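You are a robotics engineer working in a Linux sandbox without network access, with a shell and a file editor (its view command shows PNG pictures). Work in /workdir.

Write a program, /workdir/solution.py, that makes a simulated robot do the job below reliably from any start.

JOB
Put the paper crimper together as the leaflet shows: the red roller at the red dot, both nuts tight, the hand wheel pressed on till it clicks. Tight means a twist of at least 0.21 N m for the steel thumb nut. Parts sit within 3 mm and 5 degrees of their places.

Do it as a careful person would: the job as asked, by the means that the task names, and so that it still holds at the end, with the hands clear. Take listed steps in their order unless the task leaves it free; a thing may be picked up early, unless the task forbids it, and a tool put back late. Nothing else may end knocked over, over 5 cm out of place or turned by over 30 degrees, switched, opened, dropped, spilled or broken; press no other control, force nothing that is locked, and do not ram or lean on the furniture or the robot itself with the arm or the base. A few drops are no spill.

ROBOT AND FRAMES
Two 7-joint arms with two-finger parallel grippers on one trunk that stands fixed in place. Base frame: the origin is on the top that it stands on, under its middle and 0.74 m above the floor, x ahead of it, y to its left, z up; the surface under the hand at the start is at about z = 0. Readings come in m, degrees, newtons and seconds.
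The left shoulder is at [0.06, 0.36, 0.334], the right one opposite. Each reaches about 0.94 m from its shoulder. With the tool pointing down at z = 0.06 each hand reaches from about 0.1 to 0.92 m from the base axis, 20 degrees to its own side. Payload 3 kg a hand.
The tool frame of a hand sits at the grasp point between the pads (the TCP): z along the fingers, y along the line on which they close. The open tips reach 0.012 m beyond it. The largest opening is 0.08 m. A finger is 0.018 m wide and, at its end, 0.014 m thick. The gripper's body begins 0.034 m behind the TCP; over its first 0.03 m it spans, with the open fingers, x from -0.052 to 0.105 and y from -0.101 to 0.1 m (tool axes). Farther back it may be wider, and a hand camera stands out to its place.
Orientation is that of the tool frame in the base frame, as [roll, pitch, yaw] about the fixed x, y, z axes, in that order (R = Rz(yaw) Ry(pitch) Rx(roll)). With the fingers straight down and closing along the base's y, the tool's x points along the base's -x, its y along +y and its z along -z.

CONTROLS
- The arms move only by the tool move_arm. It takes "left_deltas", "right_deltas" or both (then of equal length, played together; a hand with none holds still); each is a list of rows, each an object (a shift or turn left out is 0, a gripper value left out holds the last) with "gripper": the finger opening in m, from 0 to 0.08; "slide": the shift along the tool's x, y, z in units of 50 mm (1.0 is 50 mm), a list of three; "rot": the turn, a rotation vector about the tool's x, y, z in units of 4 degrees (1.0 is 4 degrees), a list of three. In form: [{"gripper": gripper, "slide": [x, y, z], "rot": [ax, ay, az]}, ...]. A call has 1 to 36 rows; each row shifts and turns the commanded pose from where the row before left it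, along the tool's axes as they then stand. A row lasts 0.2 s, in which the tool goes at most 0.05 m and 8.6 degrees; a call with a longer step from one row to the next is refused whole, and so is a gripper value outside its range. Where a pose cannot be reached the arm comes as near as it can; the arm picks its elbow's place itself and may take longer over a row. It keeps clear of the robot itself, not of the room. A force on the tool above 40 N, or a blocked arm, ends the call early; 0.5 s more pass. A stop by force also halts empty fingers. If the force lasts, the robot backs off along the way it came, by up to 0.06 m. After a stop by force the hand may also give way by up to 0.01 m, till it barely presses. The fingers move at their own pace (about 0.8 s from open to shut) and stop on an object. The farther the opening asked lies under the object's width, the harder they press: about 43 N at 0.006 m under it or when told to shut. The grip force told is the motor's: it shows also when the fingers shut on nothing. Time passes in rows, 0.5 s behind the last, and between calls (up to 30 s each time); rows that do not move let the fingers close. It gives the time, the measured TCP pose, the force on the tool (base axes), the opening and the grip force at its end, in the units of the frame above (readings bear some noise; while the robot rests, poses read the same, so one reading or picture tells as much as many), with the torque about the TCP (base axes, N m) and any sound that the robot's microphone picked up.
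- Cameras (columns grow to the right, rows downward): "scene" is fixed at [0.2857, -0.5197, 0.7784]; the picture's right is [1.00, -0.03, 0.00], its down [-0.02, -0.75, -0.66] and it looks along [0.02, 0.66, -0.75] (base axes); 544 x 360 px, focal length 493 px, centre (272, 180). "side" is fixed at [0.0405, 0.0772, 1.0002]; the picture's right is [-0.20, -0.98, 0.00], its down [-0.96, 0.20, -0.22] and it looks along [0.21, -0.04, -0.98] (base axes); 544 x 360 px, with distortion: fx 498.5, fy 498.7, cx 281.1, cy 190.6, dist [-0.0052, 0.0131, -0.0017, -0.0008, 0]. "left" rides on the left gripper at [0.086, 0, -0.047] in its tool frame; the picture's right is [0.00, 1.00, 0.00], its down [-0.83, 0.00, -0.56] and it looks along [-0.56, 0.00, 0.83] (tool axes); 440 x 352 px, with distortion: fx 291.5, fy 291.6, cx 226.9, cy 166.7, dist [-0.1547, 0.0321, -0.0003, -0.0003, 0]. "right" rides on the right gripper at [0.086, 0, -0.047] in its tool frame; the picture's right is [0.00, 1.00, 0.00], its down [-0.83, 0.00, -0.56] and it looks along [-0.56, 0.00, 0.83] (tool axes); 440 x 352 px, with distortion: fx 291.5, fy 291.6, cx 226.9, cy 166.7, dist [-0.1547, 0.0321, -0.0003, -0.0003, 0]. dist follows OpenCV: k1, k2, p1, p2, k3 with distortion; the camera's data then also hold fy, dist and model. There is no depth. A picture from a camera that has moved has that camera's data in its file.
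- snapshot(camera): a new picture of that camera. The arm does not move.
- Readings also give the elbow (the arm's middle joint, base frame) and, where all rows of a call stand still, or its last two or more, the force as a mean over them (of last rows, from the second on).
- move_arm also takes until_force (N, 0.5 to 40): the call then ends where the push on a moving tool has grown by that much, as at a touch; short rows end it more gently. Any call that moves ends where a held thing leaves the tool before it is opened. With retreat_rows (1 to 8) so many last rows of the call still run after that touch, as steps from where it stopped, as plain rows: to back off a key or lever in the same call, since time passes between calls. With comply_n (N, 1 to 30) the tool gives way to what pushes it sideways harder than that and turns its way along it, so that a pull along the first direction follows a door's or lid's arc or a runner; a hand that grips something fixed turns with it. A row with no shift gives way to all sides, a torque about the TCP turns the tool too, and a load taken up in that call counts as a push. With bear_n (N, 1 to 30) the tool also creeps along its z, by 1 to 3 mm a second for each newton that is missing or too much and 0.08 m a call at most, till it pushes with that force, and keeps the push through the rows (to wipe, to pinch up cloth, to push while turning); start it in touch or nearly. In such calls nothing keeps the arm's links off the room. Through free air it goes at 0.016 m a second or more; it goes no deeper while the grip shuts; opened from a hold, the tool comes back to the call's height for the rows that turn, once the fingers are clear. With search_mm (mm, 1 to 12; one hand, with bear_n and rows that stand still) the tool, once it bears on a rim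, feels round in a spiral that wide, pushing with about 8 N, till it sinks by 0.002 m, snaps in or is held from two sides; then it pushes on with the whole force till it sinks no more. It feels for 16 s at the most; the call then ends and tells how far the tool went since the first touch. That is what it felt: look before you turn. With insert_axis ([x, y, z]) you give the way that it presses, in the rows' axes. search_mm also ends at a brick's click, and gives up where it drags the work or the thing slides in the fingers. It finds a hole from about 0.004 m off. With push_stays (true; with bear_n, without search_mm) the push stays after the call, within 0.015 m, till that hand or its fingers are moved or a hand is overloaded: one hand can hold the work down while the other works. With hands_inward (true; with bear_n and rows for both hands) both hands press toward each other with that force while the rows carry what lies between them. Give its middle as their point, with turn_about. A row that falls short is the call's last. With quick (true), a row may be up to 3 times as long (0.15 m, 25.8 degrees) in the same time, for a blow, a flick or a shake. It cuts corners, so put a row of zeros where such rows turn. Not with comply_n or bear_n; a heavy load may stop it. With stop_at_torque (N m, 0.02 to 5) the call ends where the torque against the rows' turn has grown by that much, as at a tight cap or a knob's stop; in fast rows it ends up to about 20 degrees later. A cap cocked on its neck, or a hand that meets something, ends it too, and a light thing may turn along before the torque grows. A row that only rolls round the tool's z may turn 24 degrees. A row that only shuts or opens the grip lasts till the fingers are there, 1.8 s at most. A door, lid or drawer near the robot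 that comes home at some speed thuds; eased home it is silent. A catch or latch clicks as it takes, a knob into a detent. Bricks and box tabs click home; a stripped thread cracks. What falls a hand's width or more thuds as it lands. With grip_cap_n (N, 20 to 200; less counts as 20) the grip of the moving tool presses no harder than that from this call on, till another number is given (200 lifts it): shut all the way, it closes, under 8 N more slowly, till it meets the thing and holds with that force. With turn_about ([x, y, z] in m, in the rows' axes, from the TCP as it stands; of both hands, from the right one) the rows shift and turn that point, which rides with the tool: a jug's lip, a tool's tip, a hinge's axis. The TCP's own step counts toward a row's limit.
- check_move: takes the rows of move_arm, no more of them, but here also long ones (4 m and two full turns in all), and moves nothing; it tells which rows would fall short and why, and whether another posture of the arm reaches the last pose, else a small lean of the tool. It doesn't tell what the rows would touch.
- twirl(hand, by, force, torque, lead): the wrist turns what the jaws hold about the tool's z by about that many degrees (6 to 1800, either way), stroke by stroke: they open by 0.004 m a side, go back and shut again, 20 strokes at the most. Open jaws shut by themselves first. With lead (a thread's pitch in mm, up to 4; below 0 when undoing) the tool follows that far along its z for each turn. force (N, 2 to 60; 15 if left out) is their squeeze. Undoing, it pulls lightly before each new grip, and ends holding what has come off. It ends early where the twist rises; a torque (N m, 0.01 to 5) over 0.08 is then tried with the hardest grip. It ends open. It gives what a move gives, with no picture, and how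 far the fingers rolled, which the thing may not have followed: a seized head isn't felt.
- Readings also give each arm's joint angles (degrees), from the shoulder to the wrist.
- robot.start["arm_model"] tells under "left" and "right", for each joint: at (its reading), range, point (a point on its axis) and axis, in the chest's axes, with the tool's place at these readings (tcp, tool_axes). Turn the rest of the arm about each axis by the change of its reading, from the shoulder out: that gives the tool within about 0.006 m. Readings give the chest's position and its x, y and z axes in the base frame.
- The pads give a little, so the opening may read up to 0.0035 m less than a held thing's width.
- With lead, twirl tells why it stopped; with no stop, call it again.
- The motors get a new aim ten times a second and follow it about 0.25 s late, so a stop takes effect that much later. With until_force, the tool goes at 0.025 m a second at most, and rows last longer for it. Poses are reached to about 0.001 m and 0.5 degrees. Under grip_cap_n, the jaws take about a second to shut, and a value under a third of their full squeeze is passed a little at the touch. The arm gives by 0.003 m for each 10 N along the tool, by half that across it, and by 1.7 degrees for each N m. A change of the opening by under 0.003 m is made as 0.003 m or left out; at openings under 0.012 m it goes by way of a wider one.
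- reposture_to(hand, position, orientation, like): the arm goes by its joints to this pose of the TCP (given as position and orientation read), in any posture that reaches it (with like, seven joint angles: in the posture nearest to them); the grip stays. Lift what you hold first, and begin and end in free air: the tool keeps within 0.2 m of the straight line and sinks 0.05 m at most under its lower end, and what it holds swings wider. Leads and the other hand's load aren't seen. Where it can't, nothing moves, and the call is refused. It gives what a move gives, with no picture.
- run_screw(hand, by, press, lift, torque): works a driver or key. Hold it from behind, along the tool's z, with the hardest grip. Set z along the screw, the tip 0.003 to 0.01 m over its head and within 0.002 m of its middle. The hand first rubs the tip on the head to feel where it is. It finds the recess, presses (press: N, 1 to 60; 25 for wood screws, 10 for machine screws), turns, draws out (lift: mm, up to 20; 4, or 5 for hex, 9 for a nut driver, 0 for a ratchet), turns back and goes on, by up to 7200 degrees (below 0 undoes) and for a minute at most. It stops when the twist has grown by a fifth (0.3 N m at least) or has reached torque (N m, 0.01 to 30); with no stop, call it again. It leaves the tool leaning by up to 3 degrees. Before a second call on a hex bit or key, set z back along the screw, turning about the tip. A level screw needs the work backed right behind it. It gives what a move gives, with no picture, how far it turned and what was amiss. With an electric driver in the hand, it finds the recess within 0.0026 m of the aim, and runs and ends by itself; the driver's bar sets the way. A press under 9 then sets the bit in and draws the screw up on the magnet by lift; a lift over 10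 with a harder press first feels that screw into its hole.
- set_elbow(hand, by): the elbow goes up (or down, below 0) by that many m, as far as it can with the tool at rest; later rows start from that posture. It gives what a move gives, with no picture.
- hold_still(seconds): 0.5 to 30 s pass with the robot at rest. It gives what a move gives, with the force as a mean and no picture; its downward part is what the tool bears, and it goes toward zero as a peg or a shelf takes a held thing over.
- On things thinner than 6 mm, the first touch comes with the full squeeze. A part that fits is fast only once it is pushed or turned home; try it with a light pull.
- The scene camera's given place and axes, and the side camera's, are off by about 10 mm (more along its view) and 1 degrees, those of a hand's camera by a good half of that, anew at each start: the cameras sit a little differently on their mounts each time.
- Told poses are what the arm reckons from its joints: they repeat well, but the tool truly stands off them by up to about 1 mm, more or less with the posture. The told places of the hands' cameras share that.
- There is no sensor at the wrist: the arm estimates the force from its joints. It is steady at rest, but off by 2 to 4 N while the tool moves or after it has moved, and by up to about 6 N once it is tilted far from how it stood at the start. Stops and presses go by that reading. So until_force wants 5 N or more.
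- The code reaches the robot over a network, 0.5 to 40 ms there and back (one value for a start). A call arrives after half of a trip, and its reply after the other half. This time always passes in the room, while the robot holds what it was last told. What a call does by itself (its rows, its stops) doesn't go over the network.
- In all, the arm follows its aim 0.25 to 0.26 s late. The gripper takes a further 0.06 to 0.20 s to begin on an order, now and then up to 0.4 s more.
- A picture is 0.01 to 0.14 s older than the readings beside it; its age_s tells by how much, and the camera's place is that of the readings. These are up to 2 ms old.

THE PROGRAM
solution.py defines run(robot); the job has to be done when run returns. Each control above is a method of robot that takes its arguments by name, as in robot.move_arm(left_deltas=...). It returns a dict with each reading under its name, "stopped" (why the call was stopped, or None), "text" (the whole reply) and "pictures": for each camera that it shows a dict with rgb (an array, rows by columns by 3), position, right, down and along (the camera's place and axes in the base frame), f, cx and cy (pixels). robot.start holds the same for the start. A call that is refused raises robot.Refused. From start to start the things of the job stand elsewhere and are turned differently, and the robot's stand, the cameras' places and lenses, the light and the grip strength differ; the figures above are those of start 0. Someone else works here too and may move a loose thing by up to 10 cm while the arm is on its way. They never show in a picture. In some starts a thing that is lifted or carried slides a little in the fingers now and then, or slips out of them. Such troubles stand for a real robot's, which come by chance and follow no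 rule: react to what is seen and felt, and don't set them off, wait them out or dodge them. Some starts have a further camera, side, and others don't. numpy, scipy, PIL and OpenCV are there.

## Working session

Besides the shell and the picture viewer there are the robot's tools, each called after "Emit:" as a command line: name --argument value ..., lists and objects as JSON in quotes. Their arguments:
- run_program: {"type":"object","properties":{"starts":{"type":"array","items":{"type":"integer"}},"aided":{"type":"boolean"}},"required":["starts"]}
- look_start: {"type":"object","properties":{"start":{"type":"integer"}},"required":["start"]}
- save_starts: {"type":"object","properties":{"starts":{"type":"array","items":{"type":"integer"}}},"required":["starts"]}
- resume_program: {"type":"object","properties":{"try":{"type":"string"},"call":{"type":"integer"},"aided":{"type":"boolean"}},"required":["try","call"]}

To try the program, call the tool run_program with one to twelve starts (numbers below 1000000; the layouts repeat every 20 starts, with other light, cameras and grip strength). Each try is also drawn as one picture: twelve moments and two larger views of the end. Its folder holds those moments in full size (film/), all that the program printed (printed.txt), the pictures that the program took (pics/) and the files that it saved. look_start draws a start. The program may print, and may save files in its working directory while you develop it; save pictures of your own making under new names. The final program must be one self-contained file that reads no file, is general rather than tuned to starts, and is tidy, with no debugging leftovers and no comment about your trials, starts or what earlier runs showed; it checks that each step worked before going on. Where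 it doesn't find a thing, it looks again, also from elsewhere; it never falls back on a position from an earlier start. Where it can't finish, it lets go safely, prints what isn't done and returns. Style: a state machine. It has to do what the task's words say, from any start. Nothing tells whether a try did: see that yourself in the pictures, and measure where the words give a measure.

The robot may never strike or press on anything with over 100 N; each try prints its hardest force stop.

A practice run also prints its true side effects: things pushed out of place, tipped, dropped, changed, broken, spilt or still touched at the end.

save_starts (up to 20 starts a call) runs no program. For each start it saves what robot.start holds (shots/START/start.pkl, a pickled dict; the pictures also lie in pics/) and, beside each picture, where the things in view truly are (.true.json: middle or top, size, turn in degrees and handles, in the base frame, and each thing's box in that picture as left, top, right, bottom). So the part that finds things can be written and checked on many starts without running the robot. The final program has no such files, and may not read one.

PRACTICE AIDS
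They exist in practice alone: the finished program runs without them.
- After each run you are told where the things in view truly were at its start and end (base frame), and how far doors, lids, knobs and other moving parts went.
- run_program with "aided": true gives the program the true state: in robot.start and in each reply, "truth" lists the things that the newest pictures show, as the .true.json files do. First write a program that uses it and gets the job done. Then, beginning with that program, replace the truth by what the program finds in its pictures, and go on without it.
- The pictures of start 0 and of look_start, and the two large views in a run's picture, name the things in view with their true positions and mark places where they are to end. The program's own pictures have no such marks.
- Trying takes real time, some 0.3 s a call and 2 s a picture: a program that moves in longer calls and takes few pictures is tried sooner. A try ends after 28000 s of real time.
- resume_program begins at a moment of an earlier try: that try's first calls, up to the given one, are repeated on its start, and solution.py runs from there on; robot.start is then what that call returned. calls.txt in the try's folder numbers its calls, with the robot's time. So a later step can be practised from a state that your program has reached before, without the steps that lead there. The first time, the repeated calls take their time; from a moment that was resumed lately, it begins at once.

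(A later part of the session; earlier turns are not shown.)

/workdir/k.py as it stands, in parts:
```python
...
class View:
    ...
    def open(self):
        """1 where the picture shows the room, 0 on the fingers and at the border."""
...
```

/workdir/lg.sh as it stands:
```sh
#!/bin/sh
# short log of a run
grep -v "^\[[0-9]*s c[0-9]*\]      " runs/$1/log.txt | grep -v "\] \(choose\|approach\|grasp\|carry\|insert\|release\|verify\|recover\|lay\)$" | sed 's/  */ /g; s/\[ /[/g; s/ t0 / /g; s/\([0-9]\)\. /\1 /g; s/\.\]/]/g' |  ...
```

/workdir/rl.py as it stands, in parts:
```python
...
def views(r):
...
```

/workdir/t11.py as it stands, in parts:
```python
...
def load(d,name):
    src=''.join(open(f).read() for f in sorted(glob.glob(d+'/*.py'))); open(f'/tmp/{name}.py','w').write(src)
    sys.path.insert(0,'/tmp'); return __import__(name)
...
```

```bash
cd /workdir && sed -n 1,235p src/25_find.py
```

```text
# ---------------------------------------------------------------- finding things

CELL = 2.5 * MM
GRID, WIDE_GRID = (np.stack(np.meshgrid(np.arange(*xs, CELL), np.arange(*ys, CELL), [0.0], indexing="ij"), -1)[:, :, 0]
                   for xs, ys in (AREA, WIDE_AREA))


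def consensus(views, cue, layers, known=()):
    """For some layers of points: how much the pictures agree that this material is there."""
    total, seen = np.zeros((2, *layers.shape[:-1]), np.float32)
    for view in views:
        shown = view.open_without(known)
        votes = sample(np.dstack([shown * view.cue(cue), shown]), view.project(layers))
        total += votes[..., 0]
        seen += votes[..., 1]
    return total / (seen + 0.5)


def levels(heights, grid):
    return np.array([grid + height * Z for height in heights], np.float32)


def rectangles(material, grid, half, count):
    """The best rectangular patches of a map that have these half sides, as (place, yaw, match)."""
    material = material.copy()
    reach = math.ceil((np.linalg.norm(half) + 12 * MM) / CELL)
    offsets = np.stack(np.mgrid[-reach:reach + 1, -reach:reach + 1], -1) * CELL
    matches = []
    for yaw in range(0, 180, 4):
        beyond = (np.abs(offsets @ about(Z, yaw)[:2, :2]) - half).max(-1)
        inside, around = beyond < 0, (beyond > 3 * MM) & (beyond < 12 * MM)
        matches.append(cv2.filter2D(material, -1, inside / inside.sum() - 0.7 * around / around.sum(),
                                    borderType=cv2.BORDER_CONSTANT))
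    match, yaws = np.max(matches, 0), 4 * np.argmax(matches, 0)
    for _ in range(count):
        cell = np.unravel_index(match.argmax(), match.shape)
        if match[cell] < 0.15:
            return
        yield grid[cell], yaws[cell], match[cell]
        match[(np.abs((grid - grid[cell]) @ about(Z, yaws[cell]))[..., :2] < half + half.min()).all(-1)] = 0


def guess_slabs(views, shape, known=(), count=1, grid=GRID):
    """First guesses of a flat shape's pose on the table."""
    material = consensus(views, shape.cue, levels([2 * shape.boxes[0, 1, 2]], grid), known)[0]
    return [replace(resting(shape, place, 0.0, yaw=yaw), score=match)
            for place, yaw, match in rectangles(material, grid, shape.boxes[0, 1, :2], count)]


def peaks(material, grid, width, count):
    """The places of those of a map's hills of about that width that stand out most."""
    smooth, wide = (cv2.GaussianBlur(material, (0, 0), share * width / CELL) for share in (0.25, 0.8))
    height = smooth - 0.6 * wide
    tops = np.argwhere((height == ndimage.maximum_filter(height, round(width / CELL))) & (smooth > 0.2))
    return [grid[tuple(cell)] for cell in sorted(tops, key=lambda cell: -height[tuple(cell)])[:count]]


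def floors_under(place, known, margin=0.0):
    """The heights at which something may lie at a place: the table, and the tops of flat things there."""
    floors = {0.0}
    for thing in known:
        if thing.shape in (BASE, PLATE, BLOCK):
            offset = np.abs(thing.pose.local(place * (1, 1, 0) + thing.pose.p[2] * Z))
            floors |= {round(thing.pose.p[2] + high[2], 3) for _, high in thing.shape.boxes
                       if (offset[:2] < high[:2] + margin).all()}
    return sorted(floors)


def ways_to_lie(shape, place, known):
    """Two lists of guesses for a small round part at a place: the likely ones, and the rest."""
    floors = floors_under(place, known, shape.radius)
    stacked = [2 * other.half for other in (BUSH, NUT, WHEEL)]
    return ([resting(shape, place, floor) for floor in floors + stacked],
            [resting(shape, place, floor, tilt, yaw) for floor in floors for tilt in shape.tilts[1:]
             for yaw in (range(0, 360, 15) if tilt % 180 else [0])])


def ways_to_stand(shape, place, known):
    """As ways_to_lie for a long round part; a roller may stand with its shaft in a hole."""
    floors = floors_under(place, known, 8 * MM)
    floors += [floor - SHAFT for floor in floors if floor > SHAFT and shape is not SLEEVE]
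    return ([resting(shape, place, floor, tilt) for floor in floors for tilt in shape.tilts if tilt != 90],)


def ways_to_recline(shape, place, yaw, known):
    """As ways_to_lie for a long round part whose thickest piece lies about along yaw.

    It may lie flat, flat but further turned, or with one end propped up.
    """
    middle = shape.rounds[shape.rounds[:, 4].argmax(), 2:4].mean()
    little, further = (-4, 0, 4), (-43, -35, -27, -19, -11, 11, 19, 27, 35, 43)
    return tuple([resting(shape, place - middle * heading(way), floor, tilt, way)
                  for floor, tilt in itertools.product(floors_under(place, known), tilts)
                  for way in yaw + np.add.outer((0, 180), turns).ravel()]
                 for tilts, turns in (((90,), little), ((90,), further), ((66, 74, 82, 98, 106, 114), little)))


def guess_rounds(views, shape, known, count, grid):
    """First guesses of a round shape's pose: for each likely place, the ways it may lie there."""
    cue = "grey edges" if shape.cue == "grey" else shape.cue
    alike = [thing for thing in known if thing.shape is LEAFLET
             or thing.shape.is_round and shape.cue in (thing.shape.cue, "grey")]
    if shape.is_small:
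        yield from (ways_to_lie(shape, thing.pose.p, known) for thing in known
                    if thing.shape.is_round and not thing.fixed and abs(thing.foot - 2 * shape.half) < 2.5 * MM
                    and floors_under(thing.pose.p, known, thing.shape.radius) == [0.0])
        floors = [0.0, 0.01, 0.018, 0.026] + [thing.top for thing in known if thing.shape is PLATE and thing.fixed]
        table, *higher = consensus(views, cue, levels(np.array(floors) + 1.6 * shape.half, grid), alike)
        material = np.maximum(table, 0.85 * np.max(higher, 0))
        material[grid[..., 1] < known[0].pose.p[1] - KIT_REACH] *= 0.6
        yield from (ways_to_lie(shape, place, known) for place in peaks(material, grid, 2 * shape.radius, count))
        return
    maps = consensus(views, cue, levels([shape.radius, 0.04, 0.06, 0.08], grid), alike)
    yield from (ways_to_stand(shape, place, known) for place in peaks(maps[1:].mean(0), grid, 2 * shape.radius, count))
    bottom, top = shape.rounds[shape.rounds[:, 4].argmax(), 2:4]
    half = np.array([(top - bottom) / 2, shape.radius]) + 5 * MM * (cue == "grey edges")
    for place, yaw, _ in rectangles(maps[0], grid, half, count):
        yield ways_to_recline(shape, place, yaw, known)


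def shown(thing, view, others, reach=0.45):
    """Whether most of the thing is in a picture, near enough and not hidden."""
    points = thing.skin[::5]
    return (np.linalg.norm(view.eye.p - thing.pose.p) < reach
            and (view.shows(points) & ~behind(points, view.eye.p, others, thing)).mean() > 0.6)


def best_views(thing, views, others, count):
    """The pictures that show most of the thing, and largest."""
    views = [view for view in views if view.shows(thing.skin[::9]).any()]
    worth = [len(visible_edges(thing, view, others)[0]) / np.linalg.norm(view.eye.p - thing.pose.p) for view in views]
    return [views[i] for i in np.argsort(worth)[::-1][:count] if worth[i] > 0]


def colouring(thing, views, others):
    """From 0 to 1: how much of a round thing's thickest part has the colour of its material."""
    x, y, bottom, top, radius = thing.shape.rounds[thing.shape.rounds[:, 4].argmax()]
    heights = np.linspace(bottom, top, 7)[1:-1]
    points = thing.pose.place(np.vstack([circle(x, y, z, 0.75 * radius, 1.0)[0] for z in heights]))
    votes = [[0.0]]
    for view in views:
        keep = view.shows(points) & ~behind(points, view.eye.p, others, thing)
        votes.append(sample(view.cue(thing.shape.cue), view.project(points))[keep])
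    return np.concatenate(votes).mean()


def silhouette(thing, views, others):
    """From 0 to 1: how well a small thing's outline fits the patch of its colour."""
    disc = np.array([(x, y) for x in range(-14, 15) for y in range(-14, 15) if math.hypot(x, y) < 14.5]) / 11
    alike = [other for other in others if other.shape.cue == thing.shape.cue]
    both, either = 0.0, 10.0
    for view in views:
        eye, size = view.eye.p, thing.shape.size
        rays = thing.pose.p + size * disc @ swing(Z, thing.pose.p - eye)[:, :2].T - eye
        front, back = (eye + rays + depth * unit(rays) for depth in (-size / 2, 0.1))
        inside = thing.shape.hides(thing.pose.local(back), thing.pose.local(eye), 0.0)
        keep = view.shows(front) & ~behind(front, eye, others, thing) & (inside | ~behind(back, eye, alike, thing))
        colour = sample(view.cue(thing.shape.cue), view.project(front))
        both += np.minimum(colour, inside)[keep].sum()
        either += np.maximum(colour, inside)[keep].sum()
    return both / either


def likeness(thing, views, others):
    """From 0 to 1: how well the pictures bear the thing out, in edges and in colour.

    The edges of brass drown in its glints, so there the outline counts as much.
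    """
    edges = agreement(thing, views, others)
    if thing.shape.cue == "brass":
        return (edges + ramp(silhouette(thing, views, others), 0.4, 1.0)) / 2
    return edges * min(1.0, 2.5 * colouring(thing, views, others)) if thing.shape.is_round else edges


def overlaps(thing, others):
    """Whether a good part of the thing would lie inside another, or in the table."""
    points = thing.pose.p + 0.8 * (thing.skin[::3] - thing.pose.p)
    return thing.foot < -4 * MM or any(other.shape.holds(other.pose.local(points)).mean() > 0.15
                                       for other in others if other is not thing and other.shape is not PEG)


def settle(rounds, views, known):
    """Fits the guesses for one place, a list at a time till one is sure, and gives the best or None."""
    reach = (9 if rounds[0][0].shape.cue == "brass" else 16.5) * MM
    shifts = lattice((X, reach, 1.5 * MM), (Y, reach, 1.5 * MM))
    views = best_views(max(rounds[0], key=lambda guess: guess.foot), views, known, 7)
    results = []
    for guesses in rounds if views else ():
        tried = []
        for guess in guesses:
            shift, match = best_shift(guess, shifts, views, known)
            tried.append((match, Thing(guess.shape, guess.pose.shifted(shift))))
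        tried = [thing for _, thing in sorted(tried, key=lambda pair: -pair[0]) if not overlaps(thing, known)]
        kinds = {(round(thing.tilt), round(bearing(thing.pose.axis) / 45)): thing for thing in tried[::-1]}
        for thing in dict.fromkeys([*tried[:2], *kinds.values()]):
            fit([thing], [on_floor()], views, known, (2, 1.5, 1, 1))
            thing.score = 0.0 if overlaps(thing, known) else likeness(thing, views, known)
            results.append(thing)
        best = max(results, key=lambda thing: thing.score, default=None)
        if best and best.score > SURE + 0.05:
            return best
    if not results or best.score < 0.8 * SUSPECTED:
        return None
    leaning = [replace(thing) for thing in sorted(results, key=lambda thing: -thing.score)[:4]]
    for thing in leaning:
        fit([thing], [any_way()], views, known, (3, 2, 2, 1.5, 1, 1))
        thing.score = 0.0 if overlaps(thing, known) else likeness(thing, views, known)
    rival = max(leaning, key=lambda thing: thing.score)
    return rival if rival.score > best.score + 0.08 * (round(best.tilt) in best.shape.tilts) else best


def find_parts(views, shape, known, count, hunch=None, grid=GRID):
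    """Up to count parts of that shape besides those known, best first.

    A hunch is a part as it may lie, and only its surroundings are then searched.
    What only one picture of several shows counts for less.
    """
    if shape.is_round:
        places = guess_rounds(views, shape, known, count + 5, grid)
    else:
        places = (([replace(guess, pose=guess.pose.shifted(floor * Z)) for floor in floors_under(guess.pose.p, known)],)
                  for guess in guess_slabs(views, shape, known, count + 2, grid))
    if hunch:
        expected = ([hunch], *(ways_to_lie(shape, hunch.pose.p, known) if shape.is_small else ()))
        places = [expected, *(rounds for rounds in places if flat(rounds[0][0].pose.p - hunch.pose.p) < 0.07)]
    found = []
    for rounds in places:
        thing = settle(rounds, views, known)
        if thing and sum(shown(thing, view, known, 0.6) for view in views) < min(2, len(views)):
            thing.score *= 0.7
        if thing and thing.score > SUSPECTED and not mistaken(thing, views, known):
            found = [other for other in found if other.score > thing.score or not overlaps(other, [thing])]
            found += [] if overlaps(thing, found) else [thing]
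```

```bash
cd /workdir && python - <<'E'
import glob,re,collections,numpy as np
D=collections.defaultdict(list)
for f in sorted(glob.glob('runs/04[5-9]*/log.txt'))+glob.glob('runs/054*/log.txt'):
    st=''
    for l in open(f):
        m=re.match(r'\[\d+s c\d+\] (\w+)$',l.strip())
        if m: st=m[1]
        m=re.search(r'seating (\S+) ([a-z ]+)\[\s*(\S+)\s+(\S+)\s+([\d.]+)\s*\].* (\d+)$',l)
        if m and st=='verify': D[m[2],round(float(m[5])/10),int(m[6])>1].append(float(m[1]))
for k in sorted(D): print(k,len(D[k]),np.percentile(D[k],[0,2,5,10,25,50,75]).round(2))
E
grep -h "  sag" runs/04[3-9]*/log.txt | sed 's/^\[[^]]*\]//' | awk '{print}' | sort -k2 -n | awk '$2>1.4' | head -30; grep -h "  sag" runs/04[3-9]*/log.txt | wc -l; sed -n 1,75p src/15_shapes.py | grep -n "SHAFT" ; grep -n "^BUSH\|^NUT\|^WHEEL\|^SLEEVE\|^DRIVE\|^IDLER\|^PLATE\|^SHAFT" -A1 src/15_shapes.py
```

```text
('bush', 2, False) 171 [0.59 0.65 0.67 0.68 0.7  0.71 0.73]
('bush', 11, False) 152 [0.51 0.58 0.61 0.62 0.64 0.66 0.67]
('hand wheel', 13, False) 75 [0.41 0.41 0.41 0.41 0.43 0.45 0.46]
('idle roller', 6, False) 78 [0.44 0.45 0.47 0.48 0.49 0.51 0.53]
('nut', 12, False) 152 [0.58 0.59 0.6  0.61 0.63 0.67 0.69]
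('plate', 10, False) 77 [0.43 0.49 0.55 0.57 0.58 0.61 0.62]
('red roller', 7, False) 84 [0.   0.   0.38 0.41 0.55 0.57 0.58]
('red roller', 7, True) 4 [0.52 0.52 0.52 0.53 0.54 0.55 0.56]
('sleeve', 6, False) 154 [0.   0.44 0.46 0.51 0.54 0.57 0.61]
('sleeve', 6, True) 1 [0.54 0.54 0.54 0.54 0.54 0.54 0.54]
   sag 1.5 [-0.8 -0.  -1.3]
   sag 2.0 [-1.  -0.4 -2.1]
   sag 2.5 [ 0.  -0.5 -2.2]
   sag 2.5 [ 0.5  0.5 -2.5]
   sag 3.0 [-0.1 -0.2 -3.7]
   sag 3.0 [-0.3  0.2 -2.8]
   sag 3.5 [-1.   0.  -4.5]
   sag 4.0 [ 0.4 -0.2 -4.7]
   sag 4.0 [-0.5 -1.5 -4.6]
   sag 5.0 [ 0.1  0.4 -4.8]
96
148:PLATE = slab("plate", "green", (164, 40, 10), 9, [(-66, 0, 4.9), (-15.5, 0, 7.1), (15.5, 0, 7.1), (66, 0, 4.9)])
149-BLOCK = slab("parts block", "wood", (110, 110, 26), 5, [(x, y, 6.5) for x in (-31, 31) for y in (-31, 31)])
--
151:BUSH = lathe("bush", "brass", [(7, 5.9), (9, 10.4)], (4.4, 4.4), (0, 180, 90, 57))
152:NUT = lathe("nut", "grey", [(7.5, 8.2), (10.5, 13.7)], (4.5, 4.5), (0, 180, 90, 54), roughness=1.0)
153-BRASS_NUT = replace(NUT, name="brass nut", cue="brass", tilts=(0,))
154:WHEEL = lathe("hand wheel", "dark", [(15, 11), (12, 25)], (4.2, 0), (0, 180, 90, 47), roughness=1.2)
155:SLEEVE = lathe("sleeve", "dark", [(80, 8.8)], (4.5, 4.5), (0, 90))
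156:DRIVE = lathe("red roller", "red", [(20, 4), (70, 15), (34, 4)], tilts=(0, 90, 180), roughness=1.0)
157:IDLER = lathe("idle roller", "grey", [(20, 4), (70, 15), (20, 4)], tilts=(0, 90), roughness=1.0)
158:SHAFT = 20 * MM         # how far a roller's shaft goes into a hole
159-PEG = lathe("peg", "grey", [(18, 4)])
```

Emit:
run_program --starts '[105,102,107,109,44,53]' --aided true

```text
start 105: the program ran to its end; ended at 517 s after 301 calls; force stops 1, the hardest at 40 N; side effects: none; picture: runs/059_start105/film.png
truly, at the start (base frame, m): brass bush middle [0.242, 0.1, 0.008], turned 8.0 degrees; spacer sleeve middle [0.399, 0.297, 0.066], turned -88.0 degrees; idle roller middle [0.454, 0.146, 0.055], turned -38.0 degrees; brass bush middle [0.487, -0.241, 0.008], turned -168.0 degrees; brass bush middle [0.321, -0.085, 0.008], turned -56.0 degrees; spacer sleeve middle [0.479, -0.166, 0.066], turned -90.0 degrees; drive roller middle [0.508, -0.056, 0.062], turned 149.0 degrees; bearing plate middle [0.184, 0.052, 0.005], turned -31.0 degrees; steel thumb nut middle [0.301, 0.097, 0.009], turned 110.0 degrees; steel thumb nut middle [0.299, 0.04, 0.009], turned 94.0 degrees; hand wheel middle [0.478, 0.019, 0.014], turned -26.0 degrees; paper crimper leaflet middle [0.642, 0.127, 0.133], turned -89.0 degrees; parts block middle [0.37, 0.265, 0.022], turned -88.0 degrees; parts block middle [0.448, -0.135, 0.022], turned -90.0 degrees; brass thumb nut middle [0.508, -0.33, 0.009], turned 90.0 degrees; letter s tile middle [0.443, -0.34, 0.013], turned -93.0 degrees
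truly, at the end (base frame, m): brass bush middle [0.242, 0.1, 0.008], turned 8.0 degrees; brass bush middle [0.408, 0.09, 0.019], turned 15.0 degrees; spacer sleeve middle [0.408, 0.141, 0.058], turned -57.0 degrees; idle roller middle [0.408, 0.09, 0.062], turned 31.0 degrees; brass bush middle [0.487, -0.241, 0.008], turned -168.0 degrees; brass bush middle [0.408, 0.059, 0.019], turned 14.0 degrees; spacer sleeve middle [0.408, 0.009, 0.058], turned -54.0 degrees; drive roller middle [0.408, 0.06, 0.069], turned 149.0 degrees; bearing plate middle [0.184, 0.052, 0.005], turned -31.0 degrees; steel thumb nut middle [0.301, 0.097, 0.009], turned 110.0 degrees; steel thumb nut middle [0.299, 0.04, 0.009], turned 94.0 degrees; hand wheel middle [0.478, 0.019, 0.014], turned -26.0 degrees; parts block middle [0.37, 0.265, 0.022], turned -88.0 degrees; paper crimper leaflet middle [0.642, 0.127, 0.133], turned -89.0 degrees; parts block middle [0.448, -0.135, 0.022], turned -90.0 degrees; heart tile middle [0.378, -0.283, 0.013], turned -86.0 degrees
grasp: the fingers did not get the bush
lower bush: in place
lower bush: in place
red roller: in place
idle roller: in place
insert: the sleeve is not in the hand
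sleeve: in place

start 102: the program ran to its end; ended at 357 s after 212 calls; force stops 0; side effects: none; picture: runs/059_start102/film.png
truly, at the start (base frame, m): brass bush middle [0.294, 0.239, 0.008], turned -37.0 degrees; brass bush middle [0.311, 0.343, 0.008], turned -34.0 degrees; spacer sleeve middle [0.463, 0.335, 0.066], turned -73.0 degrees; idle roller middle [0.481, 0.276, 0.061], turned -73.0 degrees; brass bush middle [0.558, -0.193, 0.008], turned 5.0 degrees; brass bush middle [0.41, 0.109, 0.026], turned -33.0 degrees; spacer sleeve middle [0.476, -0.163, 0.066], turned -102.0 degrees; drive roller middle [0.489, -0.103, 0.068], turned -102.0 degrees; bearing plate middle [0.169, -0.02, 0.005], turned -156.0 degrees; steel thumb nut middle [0.472, 0.154, 0.009], turned -165.0 degrees; steel thumb nut middle [0.303, -0.048, 0.009], turned 103.0 degrees; hand wheel middle [0.494, 0.029, 0.014], turned 113.0 degrees; parts block middle [0.443, 0.296, 0.022], turned -73.0 degrees; paper crimper leaflet middle [0.642, 0.076, 0.133], turned -90.0 degrees; parts block middle [0.452, -0.127, 0.022], turned -102.0 degrees
truly, at the end (base frame, m): brass bush middle [0.294, 0.239, 0.008], turned -37.0 degrees; brass bush middle [0.408, 0.091, 0.019], turned -175.0 degrees; spacer sleeve middle [0.408, 0.141, 0.058], turned 137.0 degrees; idle roller middle [0.407, 0.091, 0.062], turned -4.0 degrees; brass bush middle [0.558, -0.193, 0.008], turned 5.0 degrees; brass bush middle [0.408, 0.06, 0.019], turned 87.0 degrees; spacer sleeve middle [0.408, 0.009, 0.058], turned -52.0 degrees; drive roller middle [0.409, 0.06, 0.069], turned -102.0 degrees; bearing plate middle [0.169, -0.02, 0.005], turned -156.0 degrees; steel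 thumb nut middle [0.472, 0.154, 0.009], turned -165.0 degrees; steel thumb nut middle [0.303, -0.048, 0.009], turned 103.0 degrees; hand wheel middle [0.494, 0.029, 0.014], turned 113.0 degrees; parts block middle [0.443, 0.296, 0.022], turned -73.0 degrees; paper crimper leaflet middle [0.642, 0.076, 0.133], turned -90.0 degrees; parts block middle [0.452, -0.127, 0.022], turned -102.0 degrees; heart tile middle [0.378, -0.283, 0.013], turned -86.0 degrees
lower bush: in place
lower bush: in place
red roller: in place
idle roller: in place
sleeve: in place
sleeve: in place

start 107: the program ran to its end; ended at 578 s after 329 calls; force stops 0; side effects: none; picture: runs/059_start107/film.png
truly, at the start (base frame, m): brass bush middle [0.307, 0.115, 0.008], turned 106.0 degrees; brass bush middle [0.31, 0.241, 0.008], turned 10.0 degrees; spacer sleeve middle [0.476, 0.311, 0.066], turned -91.0 degrees; idle roller middle [0.58, 0.37, 0.055], turned -168.0 degrees; brass bush middle [0.287, 0.177, 0.008], turned -121.0 degrees; brass bush middle [0.238, -0.084, 0.008], turned 175.0 degrees; spacer sleeve middle [0.452, -0.182, 0.066], turned -100.0 degrees; drive roller middle [0.487, -0.028, 0.015], turned -90.0 degrees; bearing plate middle [0.255, 0.306, 0.005], turned -102.0 degrees; steel thumb nut middle [0.334, 0.162, 0.009], turned 168.0 degrees; steel thumb nut middle [0.256, -0.038, 0.009], turned 58.0 degrees; hand wheel middle [0.488, 0.139, 0.014], turned -105.0 degrees; parts block middle [0.444, 0.281, 0.022], turned -91.0 degrees; paper crimper leaflet middle [0.641, 0.07, 0.133], turned -89.0 degrees; parts block middle [0.427, -0.147, 0.022], turned -100.0 degrees; brass thumb nut middle [0.508, -0.33, 0.009], turned 90.0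 degrees
truly, at the end (base frame, m): brass bush middle [0.408, 0.091, 0.019], turned -20.0 degrees; brass bush middle [0.408, 0.06, 0.019], turned 124.0 degrees; spacer sleeve middle [0.408, 0.141, 0.058], turned -75.0 degrees; idle roller middle [0.408, 0.091, 0.062], turned 82.0 degrees; brass bush middle [0.257, 0.099, 0.011], turned 0.0 degrees; brass bush middle [0.238, -0.084, 0.008], turned 175.0 degrees; spacer sleeve middle [0.408, 0.009, 0.058], turned 127.0 degrees; drive roller middle [0.409, 0.059, 0.069], turned 161.0 degrees; bearing plate middle [0.255, 0.306, 0.005], turned -102.0 degrees; steel thumb nut middle [0.334, 0.162, 0.009], turned 168.0 degrees; steel thumb nut middle [0.256, -0.038, 0.009], turned 58.0 degrees; hand wheel middle [0.488, 0.139, 0.014], turned -105.0 degrees; parts block middle [0.444, 0.281, 0.022], turned -91.0 degrees; paper crimper leaflet middle [0.654, 0.072, 0.133], turned -90.0 degrees; parts block middle [0.427, -0.146, 0.022], turned -100.0 degrees; heart tile middle [0.378, -0.283, 0.013], turned -86.0 degrees
insert: the right hand does not get down (stopped in row 3 (right hand): the held thing left the tool; the commanded pose is now the measured one)
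lower bush: in place
lower bush: in place
red roller: in place
idle roller: in place
sleeve: in place
sleeve: in place

start 109: the program ran to its end; ended at 1443 s after 729 calls; force stops 0; side effects: none; picture: runs/059_start109/film.png
truly, at the start (base frame, m): brass bush middle [0.286, 0.323, 0.008], turned 129.0 degrees; brass bush middle [0.457, 0.019, 0.01], turned -60.0 degrees; spacer sleeve middle [0.417, 0.411, 0.066], turned -67.0 degrees; idle roller middle [0.491, 0.267, 0.055], turned -7.0 degrees; brass bush middle [0.407, 0.181, 0.026], turned 15.0 degrees; brass bush middle [0.3, -0.096, 0.018], turned -56.0 degrees; spacer sleeve middle [0.477, -0.079, 0.066], turned -88.0 degrees; drive roller middle [0.512, 0.091, 0.015], turned -11.0 degrees; bearing plate middle [0.284, -0.028, 0.005], turned 115.0 degrees; steel thumb nut middle [0.285, 0.253, 0.009], turned -106.0 degrees; steel thumb nut middle [0.412, 0.047, 0.009], turned 73.0 degrees; hand wheel middle [0.482, 0.137, 0.014], turned -147.0 degrees; paper crimper leaflet middle [0.639, 0.175, 0.133], turned -90.0 degrees; parts block middle [0.4, 0.371, 0.022], turned -67.0 degrees; parts block middle [0.444, -0.05, 0.022], turned -88.0 degrees; brass thumb nut middle [0.508, -0.23, 0.009], turned 90.0 degrees
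truly, at the end (base frame, m): brass bush middle [0.408, 0.16, 0.019], turned 159.0 degrees; brass bush middle [0.456, 0.019, 0.01], turned -59.0 degrees; spacer sleeve middle [0.409, 0.241, 0.058], turned -87.0 degrees; idle roller middle [0.408, 0.192, 0.062], turned 148.0 degrees; brass bush middle [0.474, 0.025, 0.008], turned 177.0 degrees; brass bush middle [0.408, 0.191, 0.019], turned -159.0 degrees; spacer sleeve middle [0.408, 0.109, 0.058], turned -38.0 degrees; drive roller middle [0.408, 0.16, 0.069], turned -85.0 degrees; bearing plate middle [0.284, -0.028, 0.005], turned 115.0 degrees; steel thumb nut middle [0.285, 0.253, 0.009], turned -106.0 degrees; steel thumb nut middle [0.412, 0.047, 0.009], turned 73.0 degrees; hand wheel middle [0.489, 0.122, 0.014], turned -153.0 degrees; parts block middle [0.4, 0.371, 0.022], turned -67.0 degrees; paper crimper leaflet middle [0.643, 0.176, 0.133], turned -90.0 degrees; parts block middle [0.444, -0.05, 0.022], turned -88.0 degrees; heart tile middle [0.378, -0.183, 0.013], turned -86.0 degrees
lower bush: in place
lower bush: in place
red roller: in place
carry: the right arm was stopped on its way (stopped (right hand): the held thing left the tool; the commanded pose is now the measured one)
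verify: the red roller is not in its place
lower bush: in place
choose: no red roller is found
carry: the right arm was stopped on its way (stopped (right hand): the held thing left the tool; the commanded pose is now the measured one)
carry: the right hand did not arrive (stopped in row 4 (right hand): the held thing left the tool; the commanded pose is now the measured one)
red roller: in place
idle roller: in place
sleeve: in place
sleeve: in place

start 44: the program ran to its end; ended at 434 s after 253 calls; force stops 0; side effects: none; picture: runs/059_start44/film.png
truly, at the start (base frame, m): brass bush middle [0.23, -0.013, 0.008], turned 151.0 degrees; brass bush middle [0.253, 0.044, 0.008], turned -15.0 degrees; spacer sleeve middle [0.497, 0.333, 0.066], turned -108.0 degrees; idle roller middle [0.363, 0.209, 0.055], turned 4.0 degrees; brass bush middle [0.34, 0.095, 0.008], turned 7.0 degrees; brass bush middle [0.39, 0.14, 0.026], turned 163.0 degrees; spacer sleeve middle [0.426, -0.165, 0.066], turned -74.0 degrees; drive roller middle [0.399, -0.025, 0.066], turned 76.0 degrees; bearing plate middle [0.255, 0.231, 0.005], turned 118.0 degrees; steel thumb nut middle [0.329, 0.367, 0.009], turned -8.0 degrees; steel thumb nut middle [0.318, 0.007, 0.009], turned -175.0 degrees; hand wheel middle [0.487, 0.048, 0.014], turned 132.0 degrees; paper crimper leaflet middle [0.649, 0.086, 0.133], turned -91.0 degrees; parts block middle [0.458, 0.314, 0.022], turned -108.0 degrees; parts block middle [0.388, -0.144, 0.022], turned -74.0 degrees; brass thumb nut middle [0.508, -0.33, 0.009], turned 90.0 degrees
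truly, at the end (base frame, m): brass bush middle [0.408, 0.09, 0.019], turned 31.0 degrees; brass bush middle [0.253, 0.044, 0.008], turned -15.0 degrees; spacer sleeve middle [0.408, 0.141, 0.058], turned -88.0 degrees; idle roller middle [0.408, 0.09, 0.062], turned 74.0 degrees; brass bush middle [0.408, 0.06, 0.019], turned 51.0 degrees; brass bush middle [0.239, -0.05, 0.008], turned 23.0 degrees; spacer sleeve middle [0.408, 0.009, 0.058], turned -24.0 degrees; drive roller middle [0.409, 0.06, 0.069], turned 56.0 degrees; bearing plate middle [0.255, 0.231, 0.005], turned 118.0 degrees; steel thumb nut middle [0.329, 0.367, 0.009], turned -8.0 degrees; steel thumb nut middle [0.318, 0.007, 0.009], turned -175.0 degrees; hand wheel middle [0.487, 0.048, 0.014], turned 132.0 degrees; parts block middle [0.458, 0.314, 0.022], turned -108.0 degrees; paper crimper leaflet middle [0.649, 0.086, 0.133], turned -91.0 degrees; parts block middle [0.388, -0.144, 0.022], turned -74.0 degrees; heart tile middle [0.378, -0.283, 0.013], turned -86.0 degrees
lower bush: in place
lower bush: in place
red roller: in place
idle roller: in place
sleeve: in place
sleeve: in place

start 53: the program ran to its end; ended at 394 s after 224 calls; force stops 0; side effects: none; picture: runs/059_start53/film.png
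truly, at the start (base frame, m): brass bush middle [0.261, 0.245, 0.026], turned -126.0 degrees; brass bush middle [0.36, 0.375, 0.008], turned 134.0 degrees; spacer sleeve middle [0.461, 0.367, 0.066], turned -100.0 degrees; idle roller middle [0.391, 0.315, 0.061], turned -154.0 degrees; brass bush middle [0.224, 0.112, 0.008], turned -31.0 degrees; brass bush middle [0.337, -0.16, 0.008], turned -21.0 degrees; spacer sleeve middle [0.501, -0.13, 0.066], turned -89.0 degrees; drive roller middle [0.512, 0.026, 0.062], turned 166.0 degrees; bearing plate middle [0.28, 0.038, 0.005], turned 130.0 degrees; steel thumb nut middle [0.265, 0.251, 0.009], turned -150.0 degrees; steel thumb nut middle [0.314, -0.104, 0.009], turned 113.0 degrees; hand wheel middle [0.491, 0.122, 0.014], turned 124.0 degrees; paper crimper leaflet middle [0.648, 0.133, 0.133], turned -91.0 degrees; parts block middle [0.469, -0.1, 0.022], turned -89.0 degrees; parts block middle [0.425, 0.341, 0.022], turned -100.0 degrees; brass thumb nut middle [0.508, -0.28, 0.009], turned 90.0 degrees
truly, at the end (base frame, m): brass bush middle [0.408, 0.11, 0.019], turned -85.0 degrees; brass bush middle [0.36, 0.375, 0.008], turned 134.0 degrees; spacer sleeve middle [0.407, 0.191, 0.058], turned 90.0 degrees; idle roller middle [0.408, 0.14, 0.062], turned -83.0 degrees; brass bush middle [0.408, 0.14, 0.019], turned 78.0 degrees; brass bush middle [0.337, -0.16, 0.008], turned -21.0 degrees; spacer sleeve middle [0.408, 0.058, 0.058], turned -38.0 degrees; drive roller middle [0.407, 0.11, 0.069], turned 167.0 degrees; bearing plate middle [0.28, 0.038, 0.005], turned 130.0 degrees; steel thumb nut middle [0.265, 0.251, 0.009], turned -150.0 degrees; steel thumb nut middle [0.314, -0.104, 0.009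], turned 113.0 degrees; hand wheel middle [0.491, 0.122, 0.014], turned 124.0 degrees; parts block middle [0.425, 0.342, 0.022], turned -100.0 degrees; paper crimper leaflet middle [0.648, 0.133, 0.133], turned -91.0 degrees; parts block middle [0.469, -0.1, 0.022], turned -89.0 degrees; heart tile middle [0.378, -0.233, 0.013], turned -86.0 degrees
lower bush: in place
lower bush: in place
red roller: in place
idle roller: in place
sleeve: in place
sleeve: in place
```

```bash
cd /workdir && ./lg.sh 059_start107 200 | cut -c1-220 | head -50; python - <<'E'
import pickle,numpy as np
for r in ('059_start107','059_start109'):
  last=None
  for x in pickle.load(open(f'runs/{r}/views.pkl','rb')):
    for t in x['truth'] or []:
        if t['name']=='paper crimper leaflet':
            c=tuple(np.round(t['centre'],3))
            if c!=last: print(r,x['n'],x['tag'],c,'prev',pn if last else None)
            last=c; pn=x['n']
E
```

```text
[0s c0] begin
[307s c34] walls [748 532] dot True base [407.8 74.6 9 ] 90.0 plate[254.8 304.8 5 ] s0.70; red roller[486.1 -28.9 15 ] t90 s0.54; sleeve[452.2 -182.8 66 ] s0.87; sleeve[475.4 310.8 66 ] s0.81; hand wh
[333s c34] PLAN 26s right bush[286.7 176.3 8 ] s0.65 -> ('lower bush', -15.5) cost 3.0 hold [0 0 14] | yaw-0 pit-0 o35 c0.4 | yaw70 pit-0 o35 c1.4
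[346s c40] err [-0.5 -0.4 0 ]
[353s c49] SETBACK the right hand does not get down (stopped in row 3 (right hand): the held thing left the tool; the commanded pose is now the measured one)
[354s c51] survey
[381s c73] walls [748 532] dot True base [407.8 74.6 9 ] 90.0 plate[254.5 304.4 5 ] s0.70; red roller[486.3 -28.8 15 ] t90 s0.54; sleeve[452.3 -182.9 66 ] s0.87; sleeve[474.9 310.9 66 ] s0.81; hand wh
[405s c73] PLAN 24s right bush[309.4 240.2 8 ] s0.64 -> ('lower bush', -15.5) cost 3.3 hold [0 0 14] | yaw-0 pit-0 o35 c0.5 | yaw110 pit-0 o35 c1.6
[415s c79] err [-1.2 -0.5 0 ]
[428s c91] sag 3.0 [0.4 0.5 -2.8]
[433s c92] over seat [-0.1 -0.6 -0.5]
[435s c95] seating 0.74 bush[407.8 59.1 19 ] s0.64 1
[435s c95] true seat [0.2 -0.1 0 ] 0
[447s c95] PLAN 12s right bush[306.6 114.5 8 ] s0.56 -> ('lower bush', 15.5) cost 3.5 hold [0 0 14] | yaw-0 pit-0 o35 c0.1 | yaw-120 pit-0 o35 c2.2
[455s c103] err [-0.9 -0.4 0 ]
[469s c114] over seat [0.3 1 0 ]
[471s c117] seating 0.71 bush[407.8 90.1 19 ] s0.56 1
[471s c117] true seat [1.2 0.9 0 ] 0
[486s c117] PLAN 15s right bush[457.2 96.5 10.4] t90 s0.51 -> table[255 100 10.4] t90 cost 4.8 hold [2.5 0 5.9] | yaw18 pit-8 o29 c2.1 | yaw90 pit-8 o35 c0.3
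[486s c117] inspect
[498s c135] walls [748 532] dot True base [407.8 74.6 9 ] 90.0 plate[254.5 304.4 5 ] s0.70; red roller[486.3 -28.8 15 ] t90 s0.54; sleeve[452.3 -182.9 66 ] s0.87; sleeve[474.9 310.9 66 ] s0.81; hand w
[510s c135] PLAN 11s right bush[457.1 96.6 10.4] t90 s0.64 -> table[255 100 10.4] t90 cost 4.7 hold [2.5 0 5.9] | yaw18 pit-8 o29 c2.1 | yaw90 pit-8 o35 c0.3
[520s c143] err [0.2 -0.4 -0.6]
[531s c155] inspect
[542s c173] walls [748 532] dot True base [407.8 74.6 9 ] 90.0 plate[254.5 304.4 5 ] s0.70; red roller[486.3 -28.8 15 ] t90 s0.54; sleeve[452.3 -182.9 66 ] s0.87; sleeve[474.9 310.9 66 ] s0.81; hand w
[545s c173] PLAN 3s right red roller[486.3 -28.8 15 ] t90 s0.54 -> ('red roller', -15.5) cost 11.6 hold [2.4 0 12.2] | yaw-0 pit-32 o44 c3.8 | yaw170 pit58 o38 c5.1
[545s c173] inspect
[560s c191] walls [748 532] dot True base [407.8 74.6 9 ] 90.0 plate[254.5 304.4 5 ] s0.70; sleeve[452.3 -182.9 66 ] s0.87; sleeve[474.9 310.9 66 ] s0.81; hand wheel[487.3 138.6 13.5] s0.56; idle roll
[561s c191] PLAN 1s right red roller[486.3 -28.8 15 ] t90 s0.55 -> ('red roller', -15.5) cost 11.6 hold [2.4 0 12.2] | yaw-0 pit-32 o44 c3.8 | yaw170 pit58 o38 c5.1
[566s c199] err [-0.6 -0.8 0 ]
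[570s c204] DATA 0
[581s c211] over seat [0.7 0.6 0.5]
[584s c214] seating 0.00 red roller[407.8 59.1 69 ] s0.55 1
[591s c227] seating 0.58 red roller[407.8 59.1 69 ] s0.55 4
[591s c227] true seat [1.2 -0.1 0 ] 0
[591s c227] PLAN 1s left idle roller[580.9 369.5 55 ] s0.53 -> ('idle roller', 15.5) cost 1.7 hold [0 0 49] | yaw-0 pit-0 o22 c0.0 | yaw-110 pit-0 o22 c0.0
[596s c235] err [0.8 -0.3 0 ]
[599s c240] DATA 0
[603s c246] DATA 0.010682848276343703
[615s c258] over seat [0.8 -0.5 -0 ]
[617s c261] seating 0.58 idle roller[407.8 90.1 62 ] s0.53 1
[617s c261] true seat [0.2 0.9 0 ] 0
[618s c261] PLAN 1s left sleeve[452.3 -182.9 66 ] s0.87 -> ('sleeve', -66) cost 1.7 hold [0 0 39] | yaw-0 pit-0 o32 c0.0 | yaw-130 pit-0 o32 c1.3
[623s c269] err [0.6 -0 0 ]
[626s c274] DATA 0
[631s c280] DATA 0.010983486120094872
[645s c292] over seat [0.7 0.4 1.9]
[647s c295] seating 0.70 sleeve[407.8 8.6 58 ] s0.87 1
[647s c295] true seat [0.2 0.4 0 ] 0
[648s c295] PLAN 1s left sleeve[474.9 310.9 66 ] s0.81 -> ('sleeve', 66) cost 1.8 hold [0 0 39] | yaw-0 pit-0 o32 c0.0 | yaw30 pit-0 o32 c1.4
059_start107 7 begin (np.float64(0.641), np.float64(0.07), np.float64(0.133)) prev None
059_start107 204 grasp (np.float64(0.642), np.float64(0.07), np.float64(0.133)) prev 199
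059_start107 214 verify (np.float64(0.654), np.float64(0.072), np.float64(0.133)) prev 204
059_start109 9 begin (np.float64(0.639), np.float64(0.175), np.float64(0.133)) prev None
059_start109 294 verify (np.float64(0.643), np.float64(0.176), np.float64(0.133)) prev 290
```

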